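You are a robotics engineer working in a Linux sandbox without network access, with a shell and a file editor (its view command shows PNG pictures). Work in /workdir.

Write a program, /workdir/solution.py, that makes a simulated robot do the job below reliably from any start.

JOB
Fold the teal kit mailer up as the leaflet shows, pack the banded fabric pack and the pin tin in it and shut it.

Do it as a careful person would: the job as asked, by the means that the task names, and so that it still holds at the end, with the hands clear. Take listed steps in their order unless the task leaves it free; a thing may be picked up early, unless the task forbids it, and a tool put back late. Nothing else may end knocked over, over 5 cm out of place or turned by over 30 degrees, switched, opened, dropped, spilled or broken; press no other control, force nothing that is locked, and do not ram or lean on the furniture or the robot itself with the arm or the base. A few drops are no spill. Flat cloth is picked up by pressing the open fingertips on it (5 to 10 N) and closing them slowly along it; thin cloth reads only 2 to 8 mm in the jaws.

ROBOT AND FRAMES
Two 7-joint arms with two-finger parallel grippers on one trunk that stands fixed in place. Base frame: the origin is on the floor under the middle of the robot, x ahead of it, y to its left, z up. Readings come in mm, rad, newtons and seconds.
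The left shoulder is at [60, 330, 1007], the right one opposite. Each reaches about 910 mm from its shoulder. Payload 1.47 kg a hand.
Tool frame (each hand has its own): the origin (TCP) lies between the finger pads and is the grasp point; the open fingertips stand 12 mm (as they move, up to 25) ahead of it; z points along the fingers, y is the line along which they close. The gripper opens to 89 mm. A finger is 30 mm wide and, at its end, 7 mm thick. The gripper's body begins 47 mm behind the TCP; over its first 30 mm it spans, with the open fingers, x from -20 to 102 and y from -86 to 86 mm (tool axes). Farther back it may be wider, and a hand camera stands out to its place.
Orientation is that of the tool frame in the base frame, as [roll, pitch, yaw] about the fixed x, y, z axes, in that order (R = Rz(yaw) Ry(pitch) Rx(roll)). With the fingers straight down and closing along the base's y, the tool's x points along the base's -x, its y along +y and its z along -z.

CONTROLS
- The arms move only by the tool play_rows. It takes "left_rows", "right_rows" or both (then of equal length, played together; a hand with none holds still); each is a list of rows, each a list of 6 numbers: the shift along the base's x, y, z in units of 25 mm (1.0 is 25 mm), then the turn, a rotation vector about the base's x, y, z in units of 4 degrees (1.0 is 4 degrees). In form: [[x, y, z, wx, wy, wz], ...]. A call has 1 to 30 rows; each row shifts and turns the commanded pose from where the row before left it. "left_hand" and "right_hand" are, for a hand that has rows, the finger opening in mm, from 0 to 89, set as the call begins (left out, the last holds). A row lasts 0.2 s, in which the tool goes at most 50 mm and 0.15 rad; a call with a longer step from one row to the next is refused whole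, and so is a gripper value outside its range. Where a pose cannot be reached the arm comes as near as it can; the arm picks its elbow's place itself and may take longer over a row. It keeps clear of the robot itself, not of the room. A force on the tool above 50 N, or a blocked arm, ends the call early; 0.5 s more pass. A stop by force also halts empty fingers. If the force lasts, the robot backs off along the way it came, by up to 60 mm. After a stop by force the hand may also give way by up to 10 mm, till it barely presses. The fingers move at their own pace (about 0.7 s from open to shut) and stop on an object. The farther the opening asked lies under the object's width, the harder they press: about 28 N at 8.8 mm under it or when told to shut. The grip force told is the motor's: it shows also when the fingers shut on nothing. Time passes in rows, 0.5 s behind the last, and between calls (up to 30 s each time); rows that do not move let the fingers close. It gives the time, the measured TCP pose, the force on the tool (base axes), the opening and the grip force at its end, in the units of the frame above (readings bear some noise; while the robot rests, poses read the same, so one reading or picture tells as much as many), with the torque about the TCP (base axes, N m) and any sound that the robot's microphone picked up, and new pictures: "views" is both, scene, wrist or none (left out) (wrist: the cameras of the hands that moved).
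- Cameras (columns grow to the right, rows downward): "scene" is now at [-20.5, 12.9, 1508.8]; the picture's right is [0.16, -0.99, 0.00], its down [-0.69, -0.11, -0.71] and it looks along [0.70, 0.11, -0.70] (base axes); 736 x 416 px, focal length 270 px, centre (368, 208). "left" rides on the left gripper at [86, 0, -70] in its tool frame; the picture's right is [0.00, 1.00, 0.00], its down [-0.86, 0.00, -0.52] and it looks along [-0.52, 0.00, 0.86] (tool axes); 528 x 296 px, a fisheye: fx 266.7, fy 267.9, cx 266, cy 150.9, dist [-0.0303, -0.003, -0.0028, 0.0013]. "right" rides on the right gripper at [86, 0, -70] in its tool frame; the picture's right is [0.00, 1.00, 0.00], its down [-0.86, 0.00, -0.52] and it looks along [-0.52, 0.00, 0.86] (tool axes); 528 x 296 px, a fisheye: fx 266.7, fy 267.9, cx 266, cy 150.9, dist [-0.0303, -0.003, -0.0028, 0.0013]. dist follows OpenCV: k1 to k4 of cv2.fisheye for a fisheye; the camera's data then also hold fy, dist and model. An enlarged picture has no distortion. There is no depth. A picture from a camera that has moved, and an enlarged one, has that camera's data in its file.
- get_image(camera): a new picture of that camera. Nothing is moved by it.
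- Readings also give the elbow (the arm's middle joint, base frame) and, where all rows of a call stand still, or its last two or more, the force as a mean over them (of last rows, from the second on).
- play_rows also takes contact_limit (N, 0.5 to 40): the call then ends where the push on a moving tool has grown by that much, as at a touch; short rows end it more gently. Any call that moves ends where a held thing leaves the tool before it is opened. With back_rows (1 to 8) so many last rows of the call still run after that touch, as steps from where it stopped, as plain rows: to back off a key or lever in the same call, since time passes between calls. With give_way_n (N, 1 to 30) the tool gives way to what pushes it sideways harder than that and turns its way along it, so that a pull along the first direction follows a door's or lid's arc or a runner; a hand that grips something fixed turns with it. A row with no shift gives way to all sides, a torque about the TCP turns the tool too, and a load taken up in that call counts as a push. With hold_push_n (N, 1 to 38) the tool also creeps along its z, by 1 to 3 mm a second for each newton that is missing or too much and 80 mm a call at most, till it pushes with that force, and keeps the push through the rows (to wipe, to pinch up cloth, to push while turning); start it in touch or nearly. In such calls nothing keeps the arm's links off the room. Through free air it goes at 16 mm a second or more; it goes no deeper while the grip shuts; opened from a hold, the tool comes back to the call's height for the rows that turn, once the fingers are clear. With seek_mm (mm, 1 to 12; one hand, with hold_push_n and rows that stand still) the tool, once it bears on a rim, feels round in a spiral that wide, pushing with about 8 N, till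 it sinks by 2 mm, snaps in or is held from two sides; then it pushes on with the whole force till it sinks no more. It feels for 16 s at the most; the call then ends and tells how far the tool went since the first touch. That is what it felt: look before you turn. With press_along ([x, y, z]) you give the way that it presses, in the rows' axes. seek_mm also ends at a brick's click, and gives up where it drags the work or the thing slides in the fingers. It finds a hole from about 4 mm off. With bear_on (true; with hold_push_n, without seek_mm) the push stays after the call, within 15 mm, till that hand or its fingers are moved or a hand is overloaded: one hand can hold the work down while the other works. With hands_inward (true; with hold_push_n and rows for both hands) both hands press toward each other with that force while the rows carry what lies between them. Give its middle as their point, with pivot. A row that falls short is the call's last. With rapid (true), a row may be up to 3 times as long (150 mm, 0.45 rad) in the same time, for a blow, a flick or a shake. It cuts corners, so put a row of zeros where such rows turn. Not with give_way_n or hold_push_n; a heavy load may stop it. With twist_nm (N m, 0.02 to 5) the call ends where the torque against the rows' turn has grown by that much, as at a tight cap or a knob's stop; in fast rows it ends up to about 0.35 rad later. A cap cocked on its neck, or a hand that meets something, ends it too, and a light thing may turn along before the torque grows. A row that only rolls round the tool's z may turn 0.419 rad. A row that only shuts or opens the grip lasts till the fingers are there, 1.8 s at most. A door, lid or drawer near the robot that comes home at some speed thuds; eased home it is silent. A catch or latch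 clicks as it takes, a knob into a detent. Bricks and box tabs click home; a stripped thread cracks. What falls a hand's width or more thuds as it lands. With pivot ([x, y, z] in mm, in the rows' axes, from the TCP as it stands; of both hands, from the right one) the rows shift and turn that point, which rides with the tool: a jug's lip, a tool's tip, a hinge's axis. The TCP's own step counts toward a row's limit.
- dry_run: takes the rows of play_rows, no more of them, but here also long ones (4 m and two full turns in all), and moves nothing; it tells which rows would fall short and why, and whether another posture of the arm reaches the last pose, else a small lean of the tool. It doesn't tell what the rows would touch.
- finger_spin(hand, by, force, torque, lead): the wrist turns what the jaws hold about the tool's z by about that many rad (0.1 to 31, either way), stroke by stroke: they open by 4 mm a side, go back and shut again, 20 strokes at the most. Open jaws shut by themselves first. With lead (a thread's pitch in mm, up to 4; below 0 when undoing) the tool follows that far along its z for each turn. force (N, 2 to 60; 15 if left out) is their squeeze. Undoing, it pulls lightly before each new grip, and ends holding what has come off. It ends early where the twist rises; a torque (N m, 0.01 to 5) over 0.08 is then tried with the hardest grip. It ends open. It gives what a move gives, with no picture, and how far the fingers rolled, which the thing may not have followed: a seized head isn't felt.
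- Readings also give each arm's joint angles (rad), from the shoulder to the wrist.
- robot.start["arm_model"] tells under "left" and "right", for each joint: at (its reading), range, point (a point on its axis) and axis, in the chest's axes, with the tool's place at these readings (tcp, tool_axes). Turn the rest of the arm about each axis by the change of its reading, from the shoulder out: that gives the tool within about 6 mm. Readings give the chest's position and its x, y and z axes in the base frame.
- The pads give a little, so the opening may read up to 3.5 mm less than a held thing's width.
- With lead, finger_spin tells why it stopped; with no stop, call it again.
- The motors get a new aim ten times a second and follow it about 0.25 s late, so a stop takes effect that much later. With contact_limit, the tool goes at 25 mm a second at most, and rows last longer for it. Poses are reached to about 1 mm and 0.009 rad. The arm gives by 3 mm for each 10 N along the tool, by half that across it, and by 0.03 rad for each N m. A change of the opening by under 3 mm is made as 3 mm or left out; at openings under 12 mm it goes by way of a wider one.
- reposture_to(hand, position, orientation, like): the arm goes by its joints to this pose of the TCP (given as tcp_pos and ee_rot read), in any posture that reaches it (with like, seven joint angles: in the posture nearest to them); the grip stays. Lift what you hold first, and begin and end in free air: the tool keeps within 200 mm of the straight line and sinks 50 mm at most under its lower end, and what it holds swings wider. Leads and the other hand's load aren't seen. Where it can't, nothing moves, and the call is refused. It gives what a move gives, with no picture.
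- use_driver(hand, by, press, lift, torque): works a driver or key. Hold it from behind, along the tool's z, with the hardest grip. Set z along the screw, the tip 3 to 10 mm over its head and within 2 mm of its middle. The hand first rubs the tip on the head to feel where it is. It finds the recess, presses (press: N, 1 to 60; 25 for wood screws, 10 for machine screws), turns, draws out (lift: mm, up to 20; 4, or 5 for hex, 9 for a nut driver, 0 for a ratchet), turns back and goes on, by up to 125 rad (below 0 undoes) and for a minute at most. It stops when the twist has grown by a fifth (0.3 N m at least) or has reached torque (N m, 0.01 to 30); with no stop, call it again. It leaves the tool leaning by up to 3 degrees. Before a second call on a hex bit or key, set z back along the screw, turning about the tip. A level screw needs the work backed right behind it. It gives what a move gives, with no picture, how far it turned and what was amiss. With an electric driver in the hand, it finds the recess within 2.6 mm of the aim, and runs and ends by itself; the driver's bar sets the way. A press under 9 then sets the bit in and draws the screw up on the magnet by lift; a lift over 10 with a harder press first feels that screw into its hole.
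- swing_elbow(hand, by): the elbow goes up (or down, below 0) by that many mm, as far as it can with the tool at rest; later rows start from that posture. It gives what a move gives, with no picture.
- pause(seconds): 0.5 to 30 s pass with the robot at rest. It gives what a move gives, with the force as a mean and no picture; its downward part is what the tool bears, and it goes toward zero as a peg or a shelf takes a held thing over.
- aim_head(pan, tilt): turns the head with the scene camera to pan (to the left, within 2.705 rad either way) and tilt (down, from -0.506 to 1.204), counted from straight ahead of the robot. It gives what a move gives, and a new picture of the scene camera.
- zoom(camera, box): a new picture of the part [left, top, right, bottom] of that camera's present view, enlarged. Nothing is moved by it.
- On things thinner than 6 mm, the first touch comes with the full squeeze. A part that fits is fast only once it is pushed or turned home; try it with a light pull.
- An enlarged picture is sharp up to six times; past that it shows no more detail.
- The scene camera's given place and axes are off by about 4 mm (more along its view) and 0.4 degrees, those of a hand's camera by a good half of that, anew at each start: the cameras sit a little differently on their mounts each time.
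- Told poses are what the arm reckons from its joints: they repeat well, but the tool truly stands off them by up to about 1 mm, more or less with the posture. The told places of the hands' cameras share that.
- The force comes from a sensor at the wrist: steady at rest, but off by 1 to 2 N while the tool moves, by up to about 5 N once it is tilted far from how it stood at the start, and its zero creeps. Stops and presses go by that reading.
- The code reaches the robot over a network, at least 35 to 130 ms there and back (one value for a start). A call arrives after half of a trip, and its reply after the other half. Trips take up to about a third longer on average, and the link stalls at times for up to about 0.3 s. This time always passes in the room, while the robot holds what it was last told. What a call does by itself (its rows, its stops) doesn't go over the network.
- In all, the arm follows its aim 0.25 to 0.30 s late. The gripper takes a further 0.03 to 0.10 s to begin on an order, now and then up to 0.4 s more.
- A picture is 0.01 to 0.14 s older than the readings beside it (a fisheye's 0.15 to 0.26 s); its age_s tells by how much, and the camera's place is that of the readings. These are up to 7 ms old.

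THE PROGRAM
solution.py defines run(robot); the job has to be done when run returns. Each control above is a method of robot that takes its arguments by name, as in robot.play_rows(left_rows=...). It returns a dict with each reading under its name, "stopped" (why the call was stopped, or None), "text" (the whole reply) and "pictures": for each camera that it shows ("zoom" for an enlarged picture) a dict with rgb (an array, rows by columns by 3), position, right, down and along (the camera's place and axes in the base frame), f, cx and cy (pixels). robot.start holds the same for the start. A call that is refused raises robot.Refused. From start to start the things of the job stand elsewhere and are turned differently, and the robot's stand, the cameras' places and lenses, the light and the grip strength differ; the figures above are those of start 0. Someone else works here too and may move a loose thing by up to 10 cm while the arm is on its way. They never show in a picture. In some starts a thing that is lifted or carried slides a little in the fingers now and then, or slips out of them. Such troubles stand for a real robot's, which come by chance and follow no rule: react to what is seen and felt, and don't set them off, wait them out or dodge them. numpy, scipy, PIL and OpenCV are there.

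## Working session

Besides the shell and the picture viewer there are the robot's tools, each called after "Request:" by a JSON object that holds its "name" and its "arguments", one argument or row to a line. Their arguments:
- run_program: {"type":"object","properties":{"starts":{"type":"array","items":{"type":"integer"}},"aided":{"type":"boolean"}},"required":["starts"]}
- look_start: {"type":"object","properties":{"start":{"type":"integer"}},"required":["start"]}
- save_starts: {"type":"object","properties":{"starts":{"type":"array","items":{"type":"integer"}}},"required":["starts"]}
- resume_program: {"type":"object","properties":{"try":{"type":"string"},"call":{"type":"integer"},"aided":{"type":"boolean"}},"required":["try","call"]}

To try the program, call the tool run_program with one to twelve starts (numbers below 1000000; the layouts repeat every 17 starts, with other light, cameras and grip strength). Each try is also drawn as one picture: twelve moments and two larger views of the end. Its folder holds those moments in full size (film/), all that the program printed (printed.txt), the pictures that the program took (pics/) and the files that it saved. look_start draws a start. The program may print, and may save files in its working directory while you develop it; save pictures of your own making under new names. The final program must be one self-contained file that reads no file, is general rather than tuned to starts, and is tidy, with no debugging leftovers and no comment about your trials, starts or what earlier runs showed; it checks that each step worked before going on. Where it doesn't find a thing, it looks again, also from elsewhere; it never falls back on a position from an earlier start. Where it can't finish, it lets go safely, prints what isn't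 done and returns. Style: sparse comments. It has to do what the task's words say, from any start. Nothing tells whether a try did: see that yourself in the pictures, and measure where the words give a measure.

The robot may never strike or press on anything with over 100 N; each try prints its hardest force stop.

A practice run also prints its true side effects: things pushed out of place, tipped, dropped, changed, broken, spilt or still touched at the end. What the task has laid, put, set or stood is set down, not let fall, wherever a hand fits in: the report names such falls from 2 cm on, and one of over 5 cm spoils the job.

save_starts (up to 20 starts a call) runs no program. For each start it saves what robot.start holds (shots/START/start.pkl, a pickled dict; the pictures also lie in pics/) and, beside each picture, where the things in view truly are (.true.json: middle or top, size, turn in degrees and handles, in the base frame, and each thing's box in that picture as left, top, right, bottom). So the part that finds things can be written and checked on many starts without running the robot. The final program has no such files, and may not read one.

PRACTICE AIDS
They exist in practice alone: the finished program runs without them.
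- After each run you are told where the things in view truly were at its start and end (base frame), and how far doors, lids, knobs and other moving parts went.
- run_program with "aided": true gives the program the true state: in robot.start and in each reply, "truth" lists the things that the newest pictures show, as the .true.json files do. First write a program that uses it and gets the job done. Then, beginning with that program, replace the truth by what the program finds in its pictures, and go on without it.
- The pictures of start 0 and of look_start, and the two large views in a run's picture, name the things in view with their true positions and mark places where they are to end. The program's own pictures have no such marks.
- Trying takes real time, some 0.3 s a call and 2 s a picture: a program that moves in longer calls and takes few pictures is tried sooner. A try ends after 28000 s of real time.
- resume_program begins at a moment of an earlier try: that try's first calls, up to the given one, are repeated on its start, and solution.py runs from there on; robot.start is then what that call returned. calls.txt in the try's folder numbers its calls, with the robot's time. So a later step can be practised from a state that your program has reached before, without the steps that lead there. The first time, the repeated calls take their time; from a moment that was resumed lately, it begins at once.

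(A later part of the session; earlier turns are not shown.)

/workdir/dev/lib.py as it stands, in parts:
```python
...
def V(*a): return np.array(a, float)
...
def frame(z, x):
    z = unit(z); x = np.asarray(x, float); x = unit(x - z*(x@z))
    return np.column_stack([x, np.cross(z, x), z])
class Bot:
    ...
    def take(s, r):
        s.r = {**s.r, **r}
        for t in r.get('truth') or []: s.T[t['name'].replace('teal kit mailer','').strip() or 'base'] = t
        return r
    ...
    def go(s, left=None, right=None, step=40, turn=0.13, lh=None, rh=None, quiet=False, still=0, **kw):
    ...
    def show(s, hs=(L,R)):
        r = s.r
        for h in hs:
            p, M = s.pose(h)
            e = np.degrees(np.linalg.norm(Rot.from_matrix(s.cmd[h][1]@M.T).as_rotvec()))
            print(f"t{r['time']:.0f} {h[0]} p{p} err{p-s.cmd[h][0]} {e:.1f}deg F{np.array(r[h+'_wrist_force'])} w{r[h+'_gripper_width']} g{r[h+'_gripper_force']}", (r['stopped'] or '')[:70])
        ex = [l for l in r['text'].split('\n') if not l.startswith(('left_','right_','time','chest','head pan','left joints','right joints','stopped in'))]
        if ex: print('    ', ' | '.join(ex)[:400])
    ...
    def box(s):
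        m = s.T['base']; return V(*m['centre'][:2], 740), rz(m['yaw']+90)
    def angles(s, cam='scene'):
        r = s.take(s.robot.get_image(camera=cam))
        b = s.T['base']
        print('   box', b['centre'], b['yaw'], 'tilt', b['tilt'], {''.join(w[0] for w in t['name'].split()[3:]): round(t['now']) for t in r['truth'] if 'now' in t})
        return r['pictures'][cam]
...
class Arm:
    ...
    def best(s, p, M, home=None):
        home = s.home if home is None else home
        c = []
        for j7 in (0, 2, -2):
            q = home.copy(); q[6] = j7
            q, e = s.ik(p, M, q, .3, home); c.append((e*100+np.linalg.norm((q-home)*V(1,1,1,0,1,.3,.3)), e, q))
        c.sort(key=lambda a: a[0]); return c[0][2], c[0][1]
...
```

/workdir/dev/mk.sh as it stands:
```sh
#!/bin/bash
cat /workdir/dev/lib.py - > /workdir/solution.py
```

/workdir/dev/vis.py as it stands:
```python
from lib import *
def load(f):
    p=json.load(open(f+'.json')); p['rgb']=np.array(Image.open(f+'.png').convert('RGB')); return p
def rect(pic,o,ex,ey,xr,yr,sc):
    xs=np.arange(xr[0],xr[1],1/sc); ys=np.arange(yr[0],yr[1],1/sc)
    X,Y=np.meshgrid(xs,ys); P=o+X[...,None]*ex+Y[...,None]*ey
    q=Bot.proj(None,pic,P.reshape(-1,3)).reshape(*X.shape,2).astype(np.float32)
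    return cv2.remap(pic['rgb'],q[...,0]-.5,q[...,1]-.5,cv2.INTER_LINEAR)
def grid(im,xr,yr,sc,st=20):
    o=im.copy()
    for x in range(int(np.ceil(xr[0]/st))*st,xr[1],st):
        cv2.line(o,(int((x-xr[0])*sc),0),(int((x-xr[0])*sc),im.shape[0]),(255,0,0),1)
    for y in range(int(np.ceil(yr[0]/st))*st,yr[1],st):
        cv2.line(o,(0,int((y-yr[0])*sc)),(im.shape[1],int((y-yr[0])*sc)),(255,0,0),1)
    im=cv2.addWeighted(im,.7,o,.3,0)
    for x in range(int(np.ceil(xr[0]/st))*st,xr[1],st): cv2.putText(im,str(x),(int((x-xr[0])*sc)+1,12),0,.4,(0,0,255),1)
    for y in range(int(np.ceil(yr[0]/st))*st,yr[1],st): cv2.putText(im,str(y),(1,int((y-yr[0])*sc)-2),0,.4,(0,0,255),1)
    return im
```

```bash
cd /workdir; python3 - <<'EOF'
import sys,pickle; sys.path.insert(0,'dev')
from lib import *
st=pickle.load(open('shots/0/start.pkl','rb'))
a=Arm(st,R); print(a.lim)
for ang in (65,90,120,140):
  for lean in (0,25,45):
    for cam in (1,-1):
        t=np.radians(ang); d=V(-np.cos(t),0,np.sin(t))
        z=-(d*np.cos(np.radians(lean))+V(0,-1,0)*np.sin(np.radians(lean)))
        M=frame(z,V(0,cam,0)); p=V(480,-20,741.5)+45*d
        q,e=a.best(p,M); print(ang,lean,cam,np.round(q,2).tolist(),round(e,3))
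EOF
```

```text
[[-3.1  3.1]
 [-2.   2.1]
 [-3.1  3.1]
 [-0.1  3.2]
 [-3.1  3.1]
 [-1.7  3.1]
 [-3.1  3.1]]
65 0 1 [0.17, 0.38, 0.52, 2.27, -1.24, 0.46, 0.17] 0.0
65 0 -1 [0.14, 0.39, 0.54, 2.27, -1.25, 0.47, -2.96] 0.0
65 25 1 [0.14, 0.42, 0.49, 2.55, 0.06, -0.37, -1.2] 0.0
65 25 -1 [0.07, 0.44, 0.59, 2.54, 0.2, -0.37, 1.81] 0.0
65 45 1 [-0.0, 0.4, 0.56, 2.33, 2.16, 0.4, 2.89] 0.0
65 45 -1 [0.03, 0.39, 0.52, 2.33, 2.16, 0.41, -0.23] 0.0
90 0 1 [0.11, 0.5, 0.56, 2.02, -0.39, 0.73, -0.66] 0.0
90 0 -1 [0.16, 0.49, 0.5, 2.02, -0.35, 0.72, 2.45] 0.0
90 25 1 [-0.25, 0.52, 0.79, 2.25, 0.1, 0.32, -1.22] 0.0
90 25 -1 [-0.16, 0.48, 0.72, 2.24, 0.24, 0.33, 1.82] 0.0
90 45 1 [-0.66, 0.87, 1.1, 2.33, 0.12, 0.15, -1.51] 0.0
90 45 -1 [-0.6, 0.79, 1.08, 2.31, 0.45, 0.18, 1.38] 0.0
120 0 1 [0.17, 0.91, 0.5, 1.35, -0.11, 1.41, -0.95] 0.0
120 0 -1 [0.2, 0.89, 0.45, 1.35, -0.07, 1.41, 2.17] 0.0
120 25 1 [-0.11, 0.81, 0.62, 1.69, 0.2, 1.05, -1.17] 0.0
120 25 -1 [-0.07, 0.79, 0.56, 1.69, 0.25, 1.06, 1.94] 0.0
120 45 1 [-0.32, 0.83, 0.73, 1.88, 0.51, 0.85, -1.46] 0.0
120 45 -1 [-0.26, 0.8, 0.66, 1.87, 0.58, 0.88, 1.64] 0.0
140 0 1 [0.4, 1.57, 0.41, 0.17, 0.01, 2.19, -0.99] 0.041
140 0 -1 [0.41, 1.59, 0.43, 0.12, -0.01, 2.21, 2.15] 0.039
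140 25 1 [-0.01, 1.13, 0.55, 1.19, 0.24, 1.52, -1.04] 0.0
140 25 -1 [0.01, 1.11, 0.5, 1.19, 0.28, 1.52, 2.07] 0.0
140 45 1 [-0.23, 1.05, 0.64, 1.54, 0.47, 1.21, -1.21] 0.0
140 45 -1 [-0.19, 1.02, 0.58, 1.54, 0.52, 1.23, 1.9] 0.0
```

```bash
cd /workdir; dev/mk.sh <<'EOF'
def run(robot):
    b=Bot(robot); print(list(robot.start.keys())); b.angles('right')
    import pickle
    b.robot.start.setdefault('arm_model', None)
    c,B=b.box()
    W=lambda u,v,z: c+B@V(u,v,z)
    b.go(left=[(b.cmd[L][0]+V(0,0,60),b.cmd[L][1]),(V(450,330,950),b.cmd[L][1])],quiet=True)
    def G(a,r=46,lean=25,v=-10):
        t=np.radians(a); d=V(-np.cos(t),0,np.sin(t))
        z=-(d*np.cos(np.radians(lean))+V(0,-1,0)*np.sin(np.radians(lean)))
        return W(*(V(-56.5,v,1.5)+r*d)), B@frame(z,V(0,-1,0))
    b.go(right=[G(65,120)],rh=40)
    b.go(right=[G(65)],step=15)
    b.go(rh=0,still=4); b.angles('right')
    def ang():
        b.take(robot.get_image(camera='right')); return b.T['front wall']['now']
    def arc(a0,a1): b.go(right=[G(x) for x in np.linspace(a0,a1,int(abs(a1-a0)/5)+1)[1:]],still=2)
    a=65
    for top,hold in ((135,0),(135,15),(135,30),(135,60),(135,120),(142,0)):
        arc(a,top); m=ang(); print('   T',b.r['right_wrist_torque'],b.T['base'])
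        while hold>0: b.take(robot.pause(seconds=min(30,hold))); hold-=30
        b.show([R]); print('   T',b.r['right_wrist_torque'])
        a=78; arc(top,a); b.go(rh=40,still=3,quiet=True)
        print('==',top,'max',m,'rest',ang(),b.T['base']['centre'],b.T['base']['yaw'])
        b.go(rh=0,still=4,quiet=True)
EOF
```

```text
(no output)
```

Request:
{"name": "resume_program", "arguments": {
  "try": "runs/014_start0",
  "call": 49,
  "aided": true
}}

```text
start 0: the program ran to its end; ended at 384 s after 50 calls; force stops 0; side effects: none; picture: runs/018_start0/film.png
truly, at the start (base frame, mm): teal kit mailer middle [599.0, 100.0, 741.0], turned -86.0 degrees; banded fabric pack middle [642.0, 407.0, 749.0], turned -108.0 degrees; teal kit mailer inside top [603.0, 100.0, 743.0], turned -86.0 degrees; pin tin middle [687.0, -251.0, 749.0], turned -109.0 degrees; teal kit mailer left front ear middle [505.0, 204.0, 741.0], turned to -0.0 degrees (shut 90.0, open 0.0); teal kit mailer left inner wall middle [586.0, 289.0, 741.0], turned to 0.0 degrees (shut 90.0, open 0.0); teal kit mailer left wall top middle [589.0, 255.0, 741.0], turned to 0.0 degrees (shut 90.0, open 0.0); teal kit mailer left outer wall middle [591.0, 220.0, 741.0], turned to -0.0 degrees (shut 90.0, open 0.0); teal kit mailer front wall middle [511.0, 94.0, 741.0], turned to 0.0 degrees (shut 90.0, open 0.0); teal kit mailer left back ear middle [678.0, 216.0, 741.0], turned to 0.0 degrees (shut 90.0, open 0.0); teal kit mailer back wall middle [687.0, 106.0, 741.0], turned to -0.0 degrees (shut 90.0, open 0.0); teal kit mailer right front ear middle [520.0, -15.0, 741.0], turned to -0.0 degrees (shut 90.0, open 0.0); teal kit mailer left lid wing middle [767.0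, 212.0, 741.0], turned to 0.0 degrees (shut 90.0, open 0.0); teal kit mailer right outer wall middle [607.0, -20.0, 741.0], turned to -0.0 degrees (shut 90.0, open 0.0)
truly, at the end (base frame, mm): teal kit mailer middle [602.0, 48.0, 742.0], turned -79.0 degrees; banded fabric pack middle [642.0, 407.0, 749.0], turned -108.0 degrees; teal kit mailer inside top [606.0, 48.0, 743.0], turned -79.0 degrees; pin tin middle [687.0, -251.0, 749.0], turned -109.0 degrees; teal kit mailer front wall middle [521.0, 32.0, 759.0], turned to 34.9 degrees (shut 90.0, open 0.0); teal kit mailer right front ear middle [543.0, -76.0, 759.0], turned to 0.2 degrees (shut 90.0, open 0.0); teal kit mailer left front ear middle [502.0, 140.0, 759.0], turned to -0.0 degrees (shut 90.0, open 0.0); teal kit mailer right outer wall middle [624.0, -70.0, 742.0], turned to 0.0 degrees (shut 90.0, open 0.0); teal kit mailer left outer wall middle [580.0, 165.0, 742.0], turned to 0.0 degrees (shut 90.0, open 0.0); teal kit mailer right wall top middle [631.0, -105.0, 742.0], turned to 0.2 degrees (shut 90.0, open 0.0); teal kit mailer left wall top middle [573.0, 200.0, 742.0], turned to 0.2 degrees (shut 90.0, open 0.0); teal kit mailer left inner wall middle [567.0, 233.0, 742.0], turned to 0.3 degrees (shut 90.0, open 0.0); teal kit mailer right inner wall middle [637.0, -138.0, 742.0], turned to 0.3 degrees (shut 90.0, open 0.0); teal kit mailer back wall middle [689.0, 64.0, 742.0], turned to -0.5 degrees (shut 90.0, open 0.0); teal kit mailer right back ear middle [708.0, -44.0, 742.0], turned to 0.7 degrees (shut 90.0, open 0.0); teal kit mailer left back ear middle [667.0, 172.0, 742.0], turned to 0.5 degrees (shut 90.0, open 0.0)
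truly, parts that move: teal kit mailer left front ear turns from 90 (shut) to 0 (open) degrees: -0 at the start, -0 to -0 on the way, -0 at the end; teal kit mailer left inner wall turns from 90 (shut) to 0 (open) degrees: 0 at the start, 0 to 0.7 on the way, 0.3 at the end; teal kit mailer left wall top turns from 90 (shut) to 0 (open) degrees: 0 at the start, 0 to 0.8 on the way, 0.2 at the end; teal kit mailer left outer wall turns from 90 (shut) to 0 (open) degrees: -0 at the start, -0.3 to 0.3 on the way, 0 at the end; teal kit mailer front wall turns from 90 (shut) to 0 (open) degrees: 0 at the start, 0 to 65.4 on the way, 34.9 at the end; teal kit mailer left back ear turns from 90 (shut) to 0 (open) degrees: 0 at the start, 0 to 0.8 on the way, 0.5 at the end; teal kit mailer back wall turns from 90 (shut) to 0 (open) degrees: -0 at the start, -1.4 to 1.3 on the way, -0.5 at the end; teal kit mailer right front ear turns from 90 (shut) to 0 (open) degrees: -0 at the start, -0 to 0.2 on the way, 0.2 at the end
743.0]}
t120 r p[477.2  13.  792. ] err[-44.4 -10.2  18. ] 71.4deg F[-2.7  0.7 21.9] w9.5 g27.9 
   T [0.25, -0.7, 0.19]
t123 r p[429.9   0.6 785.9] err[-50.6 -13.9  -0.6] 69.2deg F[ 1.2 -0.9  1. ] w3.1 g25.0 
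== 135 max 45.8 rest 40.7 [541.0, 38.0, 742.0] -80.0
t131 r p[474.2   9.2 779.6] err[-47.4 -14.    5.6] 70.3deg F[-0.2 -0.5  7. ] w10.9 g28.1 
   T [-0.07, -0.29, -0.08] {'name': 'teal kit mailer', 'centre': [592.0, 43.0, 742.0], 'size': [176.0, 113.0, 3.0], 'yaw': -82.0, 'tilt': 1, 'foot_top_z': [740.0, 745.0]}
t161 r p[474.2   9.3 779.9] err[-47.4 -13.9   5.9] 70.3deg F[-0.8 -0.5  7.2] w10.9 g28.2 
   T [-0.04, -0.38, -0.05]
t165 r p[429.6   0.8 785.6] err[-50.9 -13.7  -0.9] 68.9deg F[ 1.2 -0.7  1.6] w3.7 g25.3 
== 135 max 18.2 rest 35.1 [560.0, 41.0, 742.0] -81.0
t172 r p[471.3   9.2 773.6] err[-50.3 -14.   -0.4] 69.2deg F[-0.2  0.3  0.5] w0.0 g23.5 
   T [-0.08, 0.0, -0.03] {'name': 'teal kit mailer', 'centre': [602.0, 48.0, 742.0], 'size': [176.0, 113.0, 3.0], 'yaw': -79.0, 'tilt': 0, 'foot_top_z': [740.0, 743.0]}
t233 r p[471.1   9.2 773.3] err[-50.5 -14.   -0.7] 69.1deg F[-0.4  0.2  0.5] w0.0 g22.8 
   T [-0.04, -0.02, -0.03]
t236 r p[429.4   0.5 785.6] err[-51.1 -14.   -0.9] 68.9deg F[ 1.1 -1.1  1.4] w0.0 g23.3 
== 135 max 34.9 rest 34.9 [602.0, 48.0, 742.0] -79.0
t244 r p[471.    9.5 773.4] err[-50.6 -13.7  -0.6] 69.3deg F[-0.3  0.   0.5] w0.0 g22.7 
   T [-0.03, 0.0, -0.01] {'name': 'teal kit mailer', 'centre': [602.0, 48.0, 742.0], 'size': [176.0, 113.0, 3.0], 'yaw': -79.0, 'tilt': 0, 'foot_top_z': [740.0, 743.0]}
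t366 r p[471.    9.4 773.1] err[-50.6 -13.8  -0.9] 69.3deg F[-0.3  0.   0.8] w0.0 g22.3 
   T [-0.05, 0.02, -0.02]
t370 r p[429.8   0.7 785.6] err[-50.7 -13.8  -0.9] 69.0deg F[ 1.  -0.9  1.5] w0.0 g22.8 
== 135 max 34.9 rest 34.9 [602.0, 48.0, 742.0] -79.0
t377 r p[469.9   8.9 770.7] err[-55.4 -15.1   0.9] 75.8deg F[-0.7  0.2  0.5] w0.0 g22.5 
     right hand out of reach, approached as far as the arm can: row 12 (row 12: joint 3, 7 at its end (1 is at the shoulder); short by 4.0 mm and 0.087 rad)
   T [-0.03, -0.06, -0.04] {'name': 'teal kit mailer', 'centre': [602.0, 48.0, 742.0], 'size': [176.0, 113.0, 3.0], 'yaw': -79.0, 'tilt': 0, 'foot_top_z': [740.0, 743.0]}
t377 r p[469.9   8.9 770.7] err[-55.4 -15.1   0.9] 75.8deg F[-0.7  0.2  0.5] w0.0 g22.5 
     taken
   T [-0.03, -0.06, -0.04]
t380 r p[425.9  -0.5 786.8] err[-54.6 -15.    0.3] 75.7deg F[ 1.  -1.3  2. ] w0.0 g22.8 
== 142 max 34.9 rest 34.9 [602.0, 48.0, 742.0] -79.0
```

```bash
cd /workdir; cut -c1-330 runs/018_start0/printed.txt | head -14; cat runs/018_start0/calls.txt | cut -c1-160 | sed -n '48,58p'
```

```text
['stopped', 'text', 'time', 'left_tcp_pos', 'left_ee_rot', 'left_wrist_force', 'left_mean force', 'left_still pressing with', 'left_wrist_torque', 'left_gripper_width', 'left_gripper_force', 'left_joint angles', 'left_elbow', 'right_tcp_pos', 'right_ee_rot', 'right_wrist_force', 'right_mean force', 'right_wrist_torque', 'right_g
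   box [543.0, 38.0, 741.0] -78.0 tilt 0 {'fw': 65, 'low': 0, 'lbe': 0, 'bw': 0, 'rfe': 0, 'lwt': 0, 'lfe': 0, 'liw': 0, 'row': 0, 'llw': 0, 'l': 0, 'rbe': 0}
t89 r p[438.3   2.  840.6] err[-1.9 -3.9 -9.7] 5.5deg F[0.1 0.3 0.5] w40.1 g0.0 
     right hand out of reach, approached as far as the arm can: row 5 (row 5: joint 3, 7 at its end (1 is at the shoulder); short by 11.0 mm and 0.087 rad)
t90 r p[468.5   9.4 775.6] err[-2.3 -3.  -7.6] 5.3deg F[-2.5 -1.2  6.1] w40.1 g0.8 
t92 r p[468.6   8.9 773.9] err[-2.2 -3.5 -9.3] 5.3deg F[0.8 0.8 2.6] w3.1 g25.0 
   box [540.0, 36.0, 742.0] -79.0 tilt 0 {'fw': 62, 'rfe': 0, 'lfe': 0, 'row': 0, 'low': 0, 'rwt': 0, 'bw': 0, 'lwt': 0, 'rbe': 0, 'riw': 0, 'lbe': 0, 'liw': 0}
t94 r p[470.4  10.2 775.3] err[-51.2 -13.    1.3] 69.5deg F[-0.1  0.7  6.1] w3.1 g24.9 
     right hand out of reach, approached as far as the arm can: row 2 (row 2: joint 3, 7 at its end (1 is at the shoulder); short by 6.0 mm and 0.105 rad)
   T [-0.24, -0.12, 0.02] {'name': 'teal kit mailer', 'centre': [540.0, 37.0, 742.0], 'size': [176.0, 113.0, 3.0], 'yaw': -79.0, 'tilt': 0, 'foot_top_z': [740.0, 743.0]}
t94 r p[470.4  10.2 775.3] err[-51.2 -13.    1.3] 69.5deg F[-0.1  0.7  6.1] w3.1 g24.9 
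     taken
   T [-0.24, -0.12, 0.02]
t97 r p[430.1   0.3 785.4] err[-50.4 -14.2  -1.1] 69.1deg F[ 1.3 -0.8  0.9] w3.1 g25.4 
48 80.4 s play_rows
49 83.2 s play_rows
50 83.4 s get_image
51 86.8 s play_rows
52 88.8 s play_rows
53 90.5 s play_rows
54 92.5 s play_rows
55 92.6 s get_image
56 93.7 s play_rows
57 93.8 s get_image
58 97.0 s play_rows
```

```bash
cd /workdir; head -1 runs/018_start0/printed.txt; python3 - <<'EOF'
import pickle
for s in (0,5):
    st=pickle.load(open(f'shots/{s}/start.pkl','rb')); print(st['arm_model']['left'], st['chest position'])
EOF
```

```text
['stopped', 'text', 'time', 'left_tcp_pos', 'left_ee_rot', 'left_wrist_force', 'left_mean force', 'left_still pressing with', 'left_wrist_torque', 'left_gripper_width', 'left_gripper_force', 'left_joint angles', 'left_elbow', 'right_tcp_pos', 'right_ee_rot', 'right_wrist_force', 'right_mean force', 'right_wrist_torque', 'right_gripper_width', 'right_gripper_force', 'right_joint angles', 'right_elbow', "right joints allow a turn about the tool's z of", 'chest position', 'chest axes', 'head pan, tilt', 'truth', 'pictures', 'arm_model']
{'at': [0.97459, -0.39846, -0.69935, 2.19318, -0.26407, 1.27043, -2.74628], 'range': [[-3.05433, 3.05433], [-2.02458, 2.05949], [-3.05433, 3.05433], [-0.05236, 3.15905], [-3.05433, 3.05433], [-1.65806, 3.10669], [-3.05433, 3.05433]], 'point': [[60.0, 330.0, 0.0], [60.0, 330.0, 0.0], [-3.8, 424.1, 270.1], [44.9, 412.4, 285.6], [375.1, 296.7, 255.7], [375.1, 296.7, 255.7], [445.2, 267.4, 158.6]], 'axis': [[0.0, 0.0, -1.0], [0.8275, 0.5615, 0.0], [0.2179, -0.321, -0.9217], [0.3, 0.9207, -0.2498], [-0.8816, 0.3676, 0.2961], [0.3847, 0.923, -0.0004], [0.0005, 0.0003, 1.0]], 'slides': [False, False, False, False, False, False, False], 'tcp': [445.1, 267.4, 8.8], 'tool_axes': [[-1.0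, -0.0003, 0.0005], [-0.0003, 1.0, -0.0003], [-0.0005, -0.0003, -1.0]]} [0.0, -0.1, 1007.1]
{'at': [0.50161, -0.07051, 0.03718, 1.90066, 0.00279, 1.31144, -2.60229], 'range': [[-3.05433, 3.05433], [-2.02458, 2.05949], [-3.05433, 3.05433], [-0.05236, 3.15905], [-3.05433, 3.05433], [-1.65806, 3.10669], [-3.05433, 3.05433]], 'point': [[60.0, 330.0, 0.0], [60.0, 330.0, 0.0], [41.9, 339.9, 292.3], [86.9, 313.0, 296.0], [388.1, 133.0, 283.0], [388.1, 133.0, 283.0], [453.4, 94.1, 186.0]], 'axis': [[0.0, 0.0, -1.0], [0.4808, 0.8769, 0.0], [0.0617, -0.0338, -0.9975], [0.513, 0.8584, 0.0026], [-0.83, 0.4953, 0.2566], [0.5124, 0.8587, -0.0001], [0.0001, 0.0, 1.0]], 'slides': [False, False, False, False, False, False, False], 'tcp': [453.3, 94.1, 36.2], 'tool_axes': [[-1.0, -0.0013, 0.0001], [-0.0013, 1.0, 0.0], [-0.0001, 0.0, -1.0]]} [-0.1, -0.1, 1006.9]
```

```bash
cd /workdir
cat > dev/core.py <<'EOF'
import cv2
import numpy as np
from scipy.spatial.transform import Rotation

L, R = 'left', 'right'
SIDE = {L: 1, R: -1}
OTHER = {L: R, R: L}


class Trouble(Exception):
    pass


def vec(*a):
    return np.array(a, float)


def unit(a):
    a = np.asarray(a, float)
    return a / np.linalg.norm(a)


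def sin(deg):
    return np.sin(np.radians(deg))


def cos(deg):
    return np.cos(np.radians(deg))


def shift(x=0., y=0., z=0.):
    T = np.eye(4)
    T[:3, 3] = x, y, z
    return T


def turn(axis, deg, about=(0, 0, 0)):
    T = np.eye(4)
    T[:3, :3] = cv2.Rodrigues(unit(axis) * np.radians(deg))[0]
    T[:3, 3] = about - T[:3, :3] @ about
    return T


X, Y, Z = np.eye(3)
inv = np.linalg.inv


def apply(T, points):
    return np.asarray(points, float) @ T[:3, :3].T + T[:3, 3]


def rotvec(M):
    return Rotation.from_matrix(M[:3, :3]).as_rotvec()


def tool(point, along, camera, at=(0, 0, 0)):
    """Pose with the fingers along `along`, the camera to the side `camera` and the tool point `at` on `point`."""
    z = unit(along)
    x = unit(camera - z * np.dot(camera, z))
    T = np.eye(4)
    T[:3, :3] = np.column_stack([x, np.cross(z, x), z])
    T[:3, 3] = point - T[:3, :3] @ at
    return T


def sided(T, hand):
    """A pose written for the left hand, mirrored when it is for the right one."""
    m = np.diag([1., SIDE[hand], 1, 1])
    return m @ T @ m


def tip(opening):
    return float(np.interp(opening, [0, 20, 40, 60, 75, 89], [24.6, 25, 24.1, 21, 17.2, 12]))


def span(a, b, step):
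    return np.linspace(a, b, max(1, int(np.ceil(abs(b - a) / step))) + 1)[1:]


class Arm:
    def __init__(self, start, hand):
        m, chest = start['arm_model'][hand], np.array(start['chest position'])
        self.at, self.range = np.array(m['at']), np.array(m['range'])
        self.points, self.axes = np.array(m['point']) + chest, np.array(m['axis'])
        self.tool = shift(*(m['tcp'] + chest))
        self.tool[:3, :3] = np.array(m['tool_axes']).T
        self.easy = vec(.3 * SIDE[hand], .4, -.6 * SIDE[hand], 1.9, 0, 1., 0)

    def forward(self, q):
        T, points, axes = np.eye(4), [], []
        for p, a, d in zip(self.points, self.axes, q - self.at):
            points.append(apply(T, p))
            axes.append(T[:3, :3] @ a)
            T = T @ turn(a, np.degrees(d), p)
        return T @ self.tool, np.array(points), np.array(axes)

    def solve(self, goal, q, relax=0):
        for i in range(relax + 25):
            T, points, axes = self.forward(q)
            e = np.r_[(goal - T)[:3, 3] / 300, rotvec(goal[:3, :3] @ T[:3, :3].T)]
            if i >= relax and np.linalg.norm(e) < 5e-4:
                break
            J = np.vstack([np.cross(axes, T[:3, 3] - points).T / 300, axes.T])
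            K = J.T @ inv(J @ J.T + 1e-4 * np.eye(6))
            d = K @ e
            if i < relax:
                d += .3 * (np.eye(7) - K @ J) @ ((self.easy - q) * vec(1, 1, 1, 0, 1, .3, .1))
            q = np.clip(q + d * min(1, .3 / np.abs(d).max()), self.range[:, 0] + .03, self.range[:, 1] - .03)
        return q, np.linalg.norm(e)

    def follow(self, q, path):
        """Least room to a joint's end along the path; below 0 where it is out of reach."""
        room = 1.
        for goal in path:
            q, e = self.solve(goal, q)
            room = min(room, (q - self.range[:, 0]).min(), (self.range[:, 1] - q).min(), 1 - 200 * e)
        return room

    def posture(self, path):
        found = []
        for roll in (0, 2, -2):
            q, e = self.solve(path[0], np.r_[self.easy[:6], roll], 30)
            cost = np.linalg.norm((q - self.easy) * vec(1, 1, 1, 0, 1, .3, .2))
            found.append((cost - 10 * min(.5, self.follow(q, path)), q))
        return min(found, key=lambda f: f[0])[1]


def between(a, b, step, angle):
    d, w = (b - a)[:3, 3], rotvec(b[:3, :3] @ a[:3, :3].T)
    n = max(1, int(np.ceil(max(np.linalg.norm(d) / step, np.linalg.norm(w) / angle) - 1e-6)))
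    return n, d / n, w / n


def dense(start, path, step=60, angle=.2):
    out = []
    for goal in path:
        n, d, w = between(start, goal, step, angle)
        for _ in range(n):
            start = start.copy()
            start[:3, :3] = cv2.Rodrigues(w)[0] @ start[:3, :3]
            start[:3, 3] += d
            out.append(start)
    return out


class Rig:
    def __init__(self, robot):
        self.robot, self.now, self.heard = robot, dict(robot.start), ''
        self.arm = {h: Arm(robot.start, h) for h in SIDE}
        self.aim = {h: self.pose(h) for h in SIDE}

    def call(self, name, **args):
        reply = getattr(self.robot, name)(**args)
        self.now.update(reply)
        return reply

    def pose(self, hand):
        T = shift(*self.now[hand + '_tcp_pos'])
        T[:3, :3] = Rotation.from_euler('xyz', self.now[hand + '_ee_rot']).as_matrix()
        return T

    def force(self, hand):
        return np.array(self.now[hand + '_wrist_force'])

    def width(self, hand):
        return self.now[hand + '_gripper_width']

    def move(self, paths, step=40, angle=.13, grip=None, rest=0, **options):
        """Plays {hand: poses}; gives the reason if the robot stopped early."""
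        grip = grip or {}
        rows = {h: [] for h in {**paths, **grip}}
        for h, path in paths.items():
            for goal in np.reshape(path, (-1, 4, 4)):
                n, d, w = between(self.aim[h], goal, step, angle)
                rows[h] += [np.r_[d / 25, np.degrees(w) / 4].tolist()] * n
                self.aim[h] = goal
        count = max(1, max(map(len, rows.values())) + rest)
        for i in range(0, count, 30):
            args = {h + '_rows': (r + [[0.] * 6] * count)[i:min(count, i + 30)] for h, r in rows.items()}
            args.update({h + '_hand': float(w) for h, w in grip.items() if i == 0})
            reply = self.call('play_rows', **args, **options)
            short = 'out of reach' in reply['text']
            if reply['stopped'] or short:
                self.aim.update({h: self.pose(h) for h in rows})
                if short:
                    raise Trouble('a pose is out of reach')
                return reply['stopped']

    def go(self, hand, path, grip=None, **options):
        return self.move({hand: path}, grip=None if grip is None else {hand: grip}, **options)

    def grip(self, hand, opening):
        self.move({}, grip={hand: opening}, rest=3)
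        return self.width(hand)

    def repose(self, hand, path):
        """Goes by the joints to the path's first pose, in a posture that suits all of it."""
        goal = path[0]
        q = self.arm[hand].posture([goal] + dense(goal, path[1:]))
        self.call('reposture_to', hand=hand, position=goal[:3, 3].tolist(), like=q.tolist(),
                  orientation=Rotation.from_matrix(goal[:3, :3]).as_euler('xyz').tolist())
        self.aim[hand] = goal

    def press(self, hand, newtons, path=None, along=(0., 0., -1.), **options):
        stop = self.go(hand, self.aim[hand] if path is None else path, hold_push_n=newtons,
                       press_along=[float(a) for a in along], **options)
        self.aim[hand] = self.pose(hand)
        return stop

    def wait(self, seconds):
        for _ in range(int(np.ceil(seconds / 30))):
            self.call('pause', seconds=seconds / np.ceil(seconds / 30))


# The blank in its own frame: x to the lid, y to the left, z up from the table. Each panel is given
# with its parent, a point and the direction of its crease, and its outline.
CARD, MID = 3., 1.5
HALF_DEEP, HALF_WIDE, HIGH = 56.5, 88.3, 63.1


def both(half):
    return half + [(u, -v) for u, v in half[::-1]]


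PANELS = {
    'base': (None, None, None, both([(-56.5, 88.3), (56.5, 88.3)])),
    'front': ('base', (-56.5, 0), Y, both([(-109.5, 0), (-112.4, 7.1), (-119.5, 10), (-119.5, 85), (-56.5, 85)])),
    'back': ('base', (56.5, 0), -Y, both([(56.5, 85), (119.6, 85)])),
    'lid': ('back', (119.6, 0), -Y, both([(119.6, 77.3), (229.1, 77.3)])),
    'tuck': ('lid', (229.1, 0), -Y, both([(229.1, 72), (266, 72), (276, 69.3), (283.3, 62), (286, 52)])),
}
for _hand, _s in SIDE.items():
    for _name, _parent, _v, _outline in (
            ('front ear', 'front', 85, [(-59, 85), (-117, 85), (-116, 112), (-102, 137), (-59, 137)]),
            ('back ear', 'back', 85, [(59, 85), (117, 85), (116, 112), (102, 137), (59, 137)]),
            ('outer', 'base', 88.3, [(-57.7, 88.3), (57.7, 88.3), (57.7, 151.4), (-57.7, 151.4)]),
            ('top', _hand + ' outer', 151.4, [(-57.7, 151.4), (57.7, 151.4), (57.7, 158.2), (-57.7, 158.2)]),
            ('inner', _hand + ' top', 158.2, [(-53.7, 158.2), (53.7, 158.2), (51, 220.2), (-51, 220.2)]),
            ('wing', 'lid', 77.3, [(120.5, 77.3), (135, 102), (150, 116), (170, 130), (206, 130), (223, 77.3)])):
        PANELS[f'{_hand} {_name}'] = (_parent, (0, _s * _v), _s * X, [(u, _s * v) for u, v in _outline])


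def panel_pose(name, folds):
    parent, point, axis, _ = PANELS[name]
    if parent is None:
        return np.eye(4)
    return panel_pose(parent, folds) @ turn(axis, folds.get(name, 0), (*point, MID))
EOF
cat > dev/dbg.py <<'EOF'


np.set_printoptions(precision=1, suppress=True, linewidth=200)
from PIL import Image
TR = {}
def short(n):
    n = n.replace('teal kit mailer', '').strip() or 'base'
    for a, b in (('wall top', 'top'), (' wall', ''), ('lid wing', 'wing'), ('tuck flap', 'tuck'), ('banded fabric ', ''), ('pin ', '')): n = n.replace(a, b)
    return n
_call = Rig.call
VERB = [1]
def call(s, name, **a):
    r = _call(s, name, **a); s.n = getattr(s, 'n', 0) + 1
    for t in r.get('truth') or []: TR[short(t['name'])] = t
    if name in ('get_image', 'zoom', 'dry_run'): return r
    hs = [h for h in SIDE if h + '_rows' in a or a.get('hand') == h]
    ex = [l for l in r['text'].split('\n') if not l.startswith(('left_', 'right_', 'time', 'chest', 'head pan', 'left joints', 'right joints', 'taken'))]
    if VERB[0] or ex:
        for h in hs:
            print(f"#{s.n} t{r['time']:.0f} {h[0]} p{s.pose(h)[:3,3]} F{s.force(h)} w{s.width(h)}", np.round(r[h + '_joint angles'], 1) if VERB[0] > 1 or name == 'reposture_to' else '')
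        if ex: print('    ', ' | '.join(ex)[:260])
    return r
Rig.call = call
def project_(pic, P):
    d = np.atleast_2d(P) - np.array(pic['position'])
    c = d @ np.array([pic['right'], pic['down'], pic['along']]).T
    if pic.get('model') == 'fisheye':
        r = np.hypot(c[:,0], c[:,1]); t = np.arctan2(r, c[:,2]); k = pic['dist']
        td = t*(1+k[0]*t**2+k[1]*t**4+k[2]*t**6+k[3]*t**8)
        return np.c_[pic['cx']+pic['f']*td*c[:,0]/r, pic['cy']+pic['fy']*td*c[:,1]/r]
    return np.c_[pic['cx']+pic['f']*c[:,0]/c[:,2], pic['cy']+pic.get('fy',pic['f'])*c[:,1]/c[:,2]]
def true_box():
    m = TR['base']
    return shift(*m['centre'][:2], 740) @ turn(Z, m['yaw'] + 90)
def peek(g, cam='scene', name=None, half=200, P=None):
    if cam == 'scene' and getattr(g, 'spic', None) is not None:
        pic = g.spic
        P = vec(*TR['base']['centre'][:2], 800) if P is None else P
        c = project_(pic, P)[0]; hw = half * pic['f'] / np.linalg.norm(P - pic['position']); hh = hw * 416 / 736
        r = g.call('zoom', camera='scene', box=[int(x) for x in (max(0, c[0]-hw), max(0, c[1]-hh), min(736, c[0]+hw), min(416, c[1]+hh))]); out = r['pictures']['zoom']
    else:
        r = g.call('get_image', camera=cam); out = r['pictures'][cam]
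        if cam == 'scene': g.spic = out
    if name: Image.fromarray(out['rgb']).save(name + '.png')
    b = TR['base']
    print('   ', name or '', 'box', b['centre'], b['yaw'], 'tilt', b['tilt'], ' '.join(''.join(w[0] for w in short(t['name']).split()[:-1]) + short(t['name']).split()[-1][:3] + '=%d' % round(t['now']) for t in sorted(r['truth'], key=lambda t: t['name']) if 'now' in t and abs(t['now']) > 1.5))
    return out
def begin(robot):
    for t in robot.start.get('truth') or []: TR[short(t['name'])] = t
    return Rig(robot)
EOF
cat > dev/mk.sh <<'EOF'
#!/bin/bash
cd /workdir/dev; cat core.py dbg.py steps.py - > /workdir/solution.py
EOF
touch dev/steps.py
cat > dev/clear.py <<'EOF'
from core import *
import pickle
np.set_printoptions(precision=1, suppress=True, linewidth=200)
START = pickle.load(open('/workdir/shots/0/start.pkl', 'rb'))
ARM = {h: Arm(START, h) for h in SIDE}
def boxpts(x, y, z, d=5):
    g = [np.linspace(a, b, max(2, int(abs(b-a)/d)+1)) for a, b in (x, y, z)]
    P = np.stack(np.meshgrid(*g, indexing='ij'), -1)
    m = np.ones(P.shape[:3], bool); m[1:-1, 1:-1, 1:-1] = False
    return P[m]
def gripper(w):
    t = tip(w); dz = t-24.6; o = {}
    def two(P): return np.r_[P, P*[1, -1, 1]]
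    o['pad'] = two(np.r_[boxpts((-15, 15), (w/2, w/2+4.5), (t-8, t), 2.5), boxpts((-15, 15), (w/2, w/2+6.5), (t-40, t-4), 3)])
    o['finger'] = two(np.r_[boxpts((-10, 10), (w/2+6, w/2+13), (-28+dz, 17+dz), 3), boxpts((-15, 15), (w/2+3, w/2+15), (-28+dz, -16+dz), 3)])
    e = np.interp(w, [0, 45, 89], [52, 72, 86])
    o['link'] = two(np.concatenate([boxpts((-15, 15), (w/2+15+(e-w/2-15)*k-4, w/2+15+(e-w/2-15)*k), (-50*k+(1-k)*(-30+dz), -38*k+(1-k)*(-18+dz))) for k in np.linspace(0, 1, 9)]))
    o['body'] = np.r_[boxpts((-22, 22), (-52, 52), (-80, -47)), boxpts((-37, 37), (-52, 52), (-160, -80), 7)]
    o['sidebox'] = boxpts((-57, -32), (-25, 25), (-122, -80))
    o['camera'] = np.r_[boxpts((75, 110), (-13, 13), (-102, -65)), boxpts((37, 80), (-13, 13), (-125, -100))]
    a = np.radians(np.arange(0, 360, 10))
    o['wrist'] = np.concatenate([np.c_[55*np.cos(a), 55*np.sin(a), 0*a+z] for z in range(-160, -301, -10)])
    return o
def polydist(P, poly):
    poly = np.array(poly, float); a = poly; b = np.roll(poly, -1, 0); d = b-a
    t = np.clip(((P[:, None]-a)*d).sum(2)/np.maximum((d*d).sum(1), 1e-9), 0, 1)
    dist = np.linalg.norm(P[:, None]-a-t[..., None]*d, axis=2).min(1)
    cr = ((a[:, 1] > P[:, None, 1]) != (b[:, 1] > P[:, None, 1])) & (P[:, None, 0] < a[:, 0]+(P[:, None, 1]-a[:, 1])*d[:, 0]/np.where(d[:, 1] == 0, 1e-9, d[:, 1]))
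    return np.where(cr.sum(1) % 2 == 1, 0, dist)
def clearance(T, w, folds, lim=8, box=np.eye(4), edge=-1e9, skip=()):
    """T in the table frame (z=0 top); list of (part, panel, gap)"""
    out = []
    for part, P in gripper(w).items():
        Q = apply(T, P)
        m = Q[:, 0] > edge
        if m.any() and Q[m, 2].min() < lim: out.append((part, 'table', round(Q[m, 2].min(), 1)))
        for n, (_, _, _, poly) in PANELS.items():
            if n in skip: continue
            q = apply(inv(box@panel_pose(n, folds)), Q); near = np.abs(q[:, 2]-MID) < lim+MID
            if not near.any(): continue
            q = q[near]; d = (np.hypot(polydist(q[:, :2], poly), q[:, 2]-MID)-MID).min()
            if d < lim: out.append((part, n, round(d, 1)))
    return ' '.join(f'{a}/{b}:{c}' for a, b, c in out)
def apart(T1, w1, T2, w2):
    from scipy.spatial import cKDTree
    A, B = (apply(T, np.concatenate(list(gripper(w).values()))) for T, w in ((T1, w1), (T2, w2)))
    return round(cKDTree(A).query(B)[0].min(), 1)
def joints(h, path, show=6):
    a = ARM[h]; P = [path[0]]+dense(path[0], path[1:]); q = a.posture(P); print(h, 'room', round(a.follow(q, P), 2))
    for i, T in enumerate(P):
        q, e = a.solve(T, q)
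        if i % max(1, len(P)//show) == 0 or i == len(P)-1: print('   ', np.round(q, 1), round(e, 3), 'wrist', a.forward(q)[1][4].round(), 'elbow', a.forward(q)[1][3].round())
EOF
cd dev; cat > /tmp/t.py <<'EOF'
from clear import *
for edge in (390,435):
  for lean,cam in ((25,1),(25,-1),(40,-1)):
    B=shift(edge+46,0,740)
    def G(a,hand=R):
        g=tool(vec(-56.5-46,15,MID),vec(cos(lean),-sin(lean),0),cam*Y)
        return sided(turn(Y,a,(-56.5,0,MID))@g,hand)
    print('edge',edge,'lean',lean,'cam',cam)
    joints(R,[B@G(0)@shift(0,0,-60)]+[B@G(a) for a in range(0,141,10)],3)
    if edge==390:
      for a in (0,130,140): print(a,clearance(G(a),3,{'front':a},edge=-46,skip=['front']))
EOF
PYTHONPATH=. python3 /tmp/t.py
```

```text
Traceback (most recent call last):
  File "/tmp/t.py", line 1, in <module>
    from clear import *
  File "/workdir/dev/clear.py", line 1, in <module>
    from core import *
  File "/workdir/dev/core.py", line 1, in <module>
    import cv2
ModuleNotFoundError: No module named 'cv2'
```

```bash
cd /workdir/dev; echo $PYTHONPATH; PYTHONPATH=$PYTHONPATH:. python3 /tmp/t.py
```

```text
edge 390 lean 25 cam 1
right room 0.03
    [ 1.1  0.9  0.4  2.7 -2.1  2.  -1.4] 0.0 wrist [  50. -132.  816.] elbow [ 158.  -87. 1147.]
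    [ 0.7  0.2  0.3  2.7 -2.6  0.7 -1.4] 0.0 wrist [ 218. -111.  975.] elbow [ 133. -253. 1285.]
    [ 0.   0.6  0.6  2.  -3.  -0.5 -1.1] 0.0 wrist [ 449.  -91. 1025.] elbow [ 253. -297. 1231.]
    [ 0.3  1.5  0.5  0.6 -2.9 -1.6 -1. ] 0.0 wrist [640. -81. 878.] elbow [ 339. -230.  979.]
0 
130 pad/base:7.9
140 pad/base:5.0 finger/table:7.3 finger/base:4.3 link/base:5.3
edge 390 lean 25 cam -1
right room 0.03
    [ 1.1  0.9  0.4  2.7 -2.1  2.1  1.7] 0.0 wrist [  50. -133.  816.] elbow [ 166.  -88. 1145.]
    [ 0.7  0.2  0.3  2.7 -2.6  0.7  1.7] 0.0 wrist [ 219. -111.  975.] elbow [ 135. -254. 1285.]
    [ 0.   0.6  0.6  2.  -3.  -0.5  2. ] 0.0 wrist [ 449.  -91. 1025.] elbow [ 253. -297. 1231.]
    [ 0.3  1.5  0.5  0.6 -2.9 -1.6  2.2] 0.0 wrist [640. -81. 878.] elbow [ 339. -231.  979.]
0 
130 pad/base:7.9
140 pad/base:5.0 finger/table:7.3 finger/base:4.3 link/base:5.3
edge 390 lean 40 cam -1
right room -62.33
    [-0.8  1.5  0.4  2.7  2.   1.5  0.4] 0.0 wrist [ 143. -266.  771.] elbow [ 287. -519.  968.]
    [-1.   1.5  1.1  2.8  3.   0.9  0.5] 0.146 wrist [ 253. -226.  891.] elbow [ 256. -554. 1016.]
    [-0.5  0.8  1.1  2.1  3.  -0.3  2.1] 0.0 wrist [ 446. -146. 1000.] elbow [ 287. -396. 1188.]
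    [-0.2  1.5  1.   1.1  3.  -1.3  2.3] 0.0 wrist [ 621. -135.  870.] elbow [ 357. -330.  996.]
0 
130 
140 pad/base:5.1 finger/table:7.4 finger/base:4.4 link/table:2.7 link/base:-0.3 body/table:5.3 body/base:2.3
edge 435 lean 25 cam 1
right room 0.03
    [ 1.7  1.5 -0.2  2.4  1.2 -1.6  2.3] 0.0 wrist [ 122. -191.  685.] elbow [ 37. -34. 988.]
    [ 1.5  0.7 -0.5  2.7  0.2 -1.1  2.4] 0.0 wrist [ 203. -170.  861.] elbow [ 106. -100. 1191.]
    [-0.6  0.7  1.1  2.4 -0.8  0.3  2.6] 0.0 wrist [ 388. -180.  983.] elbow [ 260. -415. 1210.]
    [-0.4  1.3  1.1  1.5 -0.3  1.3  2.4] 0.0 wrist [ 580. -171.  938.] elbow [ 344. -399. 1062.]
edge 435 lean 25 cam -1
right room -78.27
    [ 1.   0.9  0.3  2.7 -2.3  2.   1.7] 0.0 wrist [  96. -135.  817.] elbow [ 185. -104. 1155.]
    [ 0.7  0.2  0.2  2.6 -2.7  0.7  1.7] 0.0 wrist [ 263. -109.  975.] elbow [ 152. -248. 1278.]
    [ 0.1  0.7  0.5  1.8 -3.  -0.5  1.9] 0.0 wrist [ 495.  -94. 1023.] elbow [ 273. -290. 1211.]
    [ 0.5  1.6 -0.9  0.4 -1.6 -1.6  1.9] 0.396 wrist [ 661. -118.  888.] elbow [ 335. -228.  957.]
edge 435 lean 40 cam -1
right room -28.92
    [-0.8  1.4  0.5  2.7  2.1  1.5  0.5] 0.0 wrist [ 186. -263.  778.] elbow [ 294. -514.  999.]
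    [-0.8  1.1  1.1  2.6  3.   0.8  0.9] 0.15 wrist [ 305. -211.  917.] elbow [ 279. -494. 1123.]
    [-0.4  0.9  1.   1.9  3.  -0.4  2. ] 0.0 wrist [ 495. -152.  995.] elbow [ 302. -388. 1170.]
    [ 0.2  1.8  1.6  0.3  2.5 -1.6  2.4] 0.013 wrist [ 663. -133.  873.] elbow [ 333. -227.  946.]
```

```bash
cd /workdir/dev; cat > /tmp/t.py <<'EOF'
from vis import *
ims=[]
for s in (0,1,3,6,7,9,10,14):
    p=load(f'/workdir/shots/{s}/pics/000_scene')
    im=rect(p,V(0,0,740),V(0,-1,0),V(-1,0,0),(-700,700),(-520,-330),1)
    for x in range(340,520,20): cv2.line(im,(0,520-x),(14,520-x),(255,0,0),1); cv2.putText(im,str(x),(16,524-x),0,.35,(255,255,0),1)
    ims.append(im)
Image.fromarray(np.vstack(ims)).resize((1120,1216)).save('/tmp/m.png')
EOF
PYTHONPATH=$PYTHONPATH:. python3 /tmp/t.py
```

```text
(no output)
```

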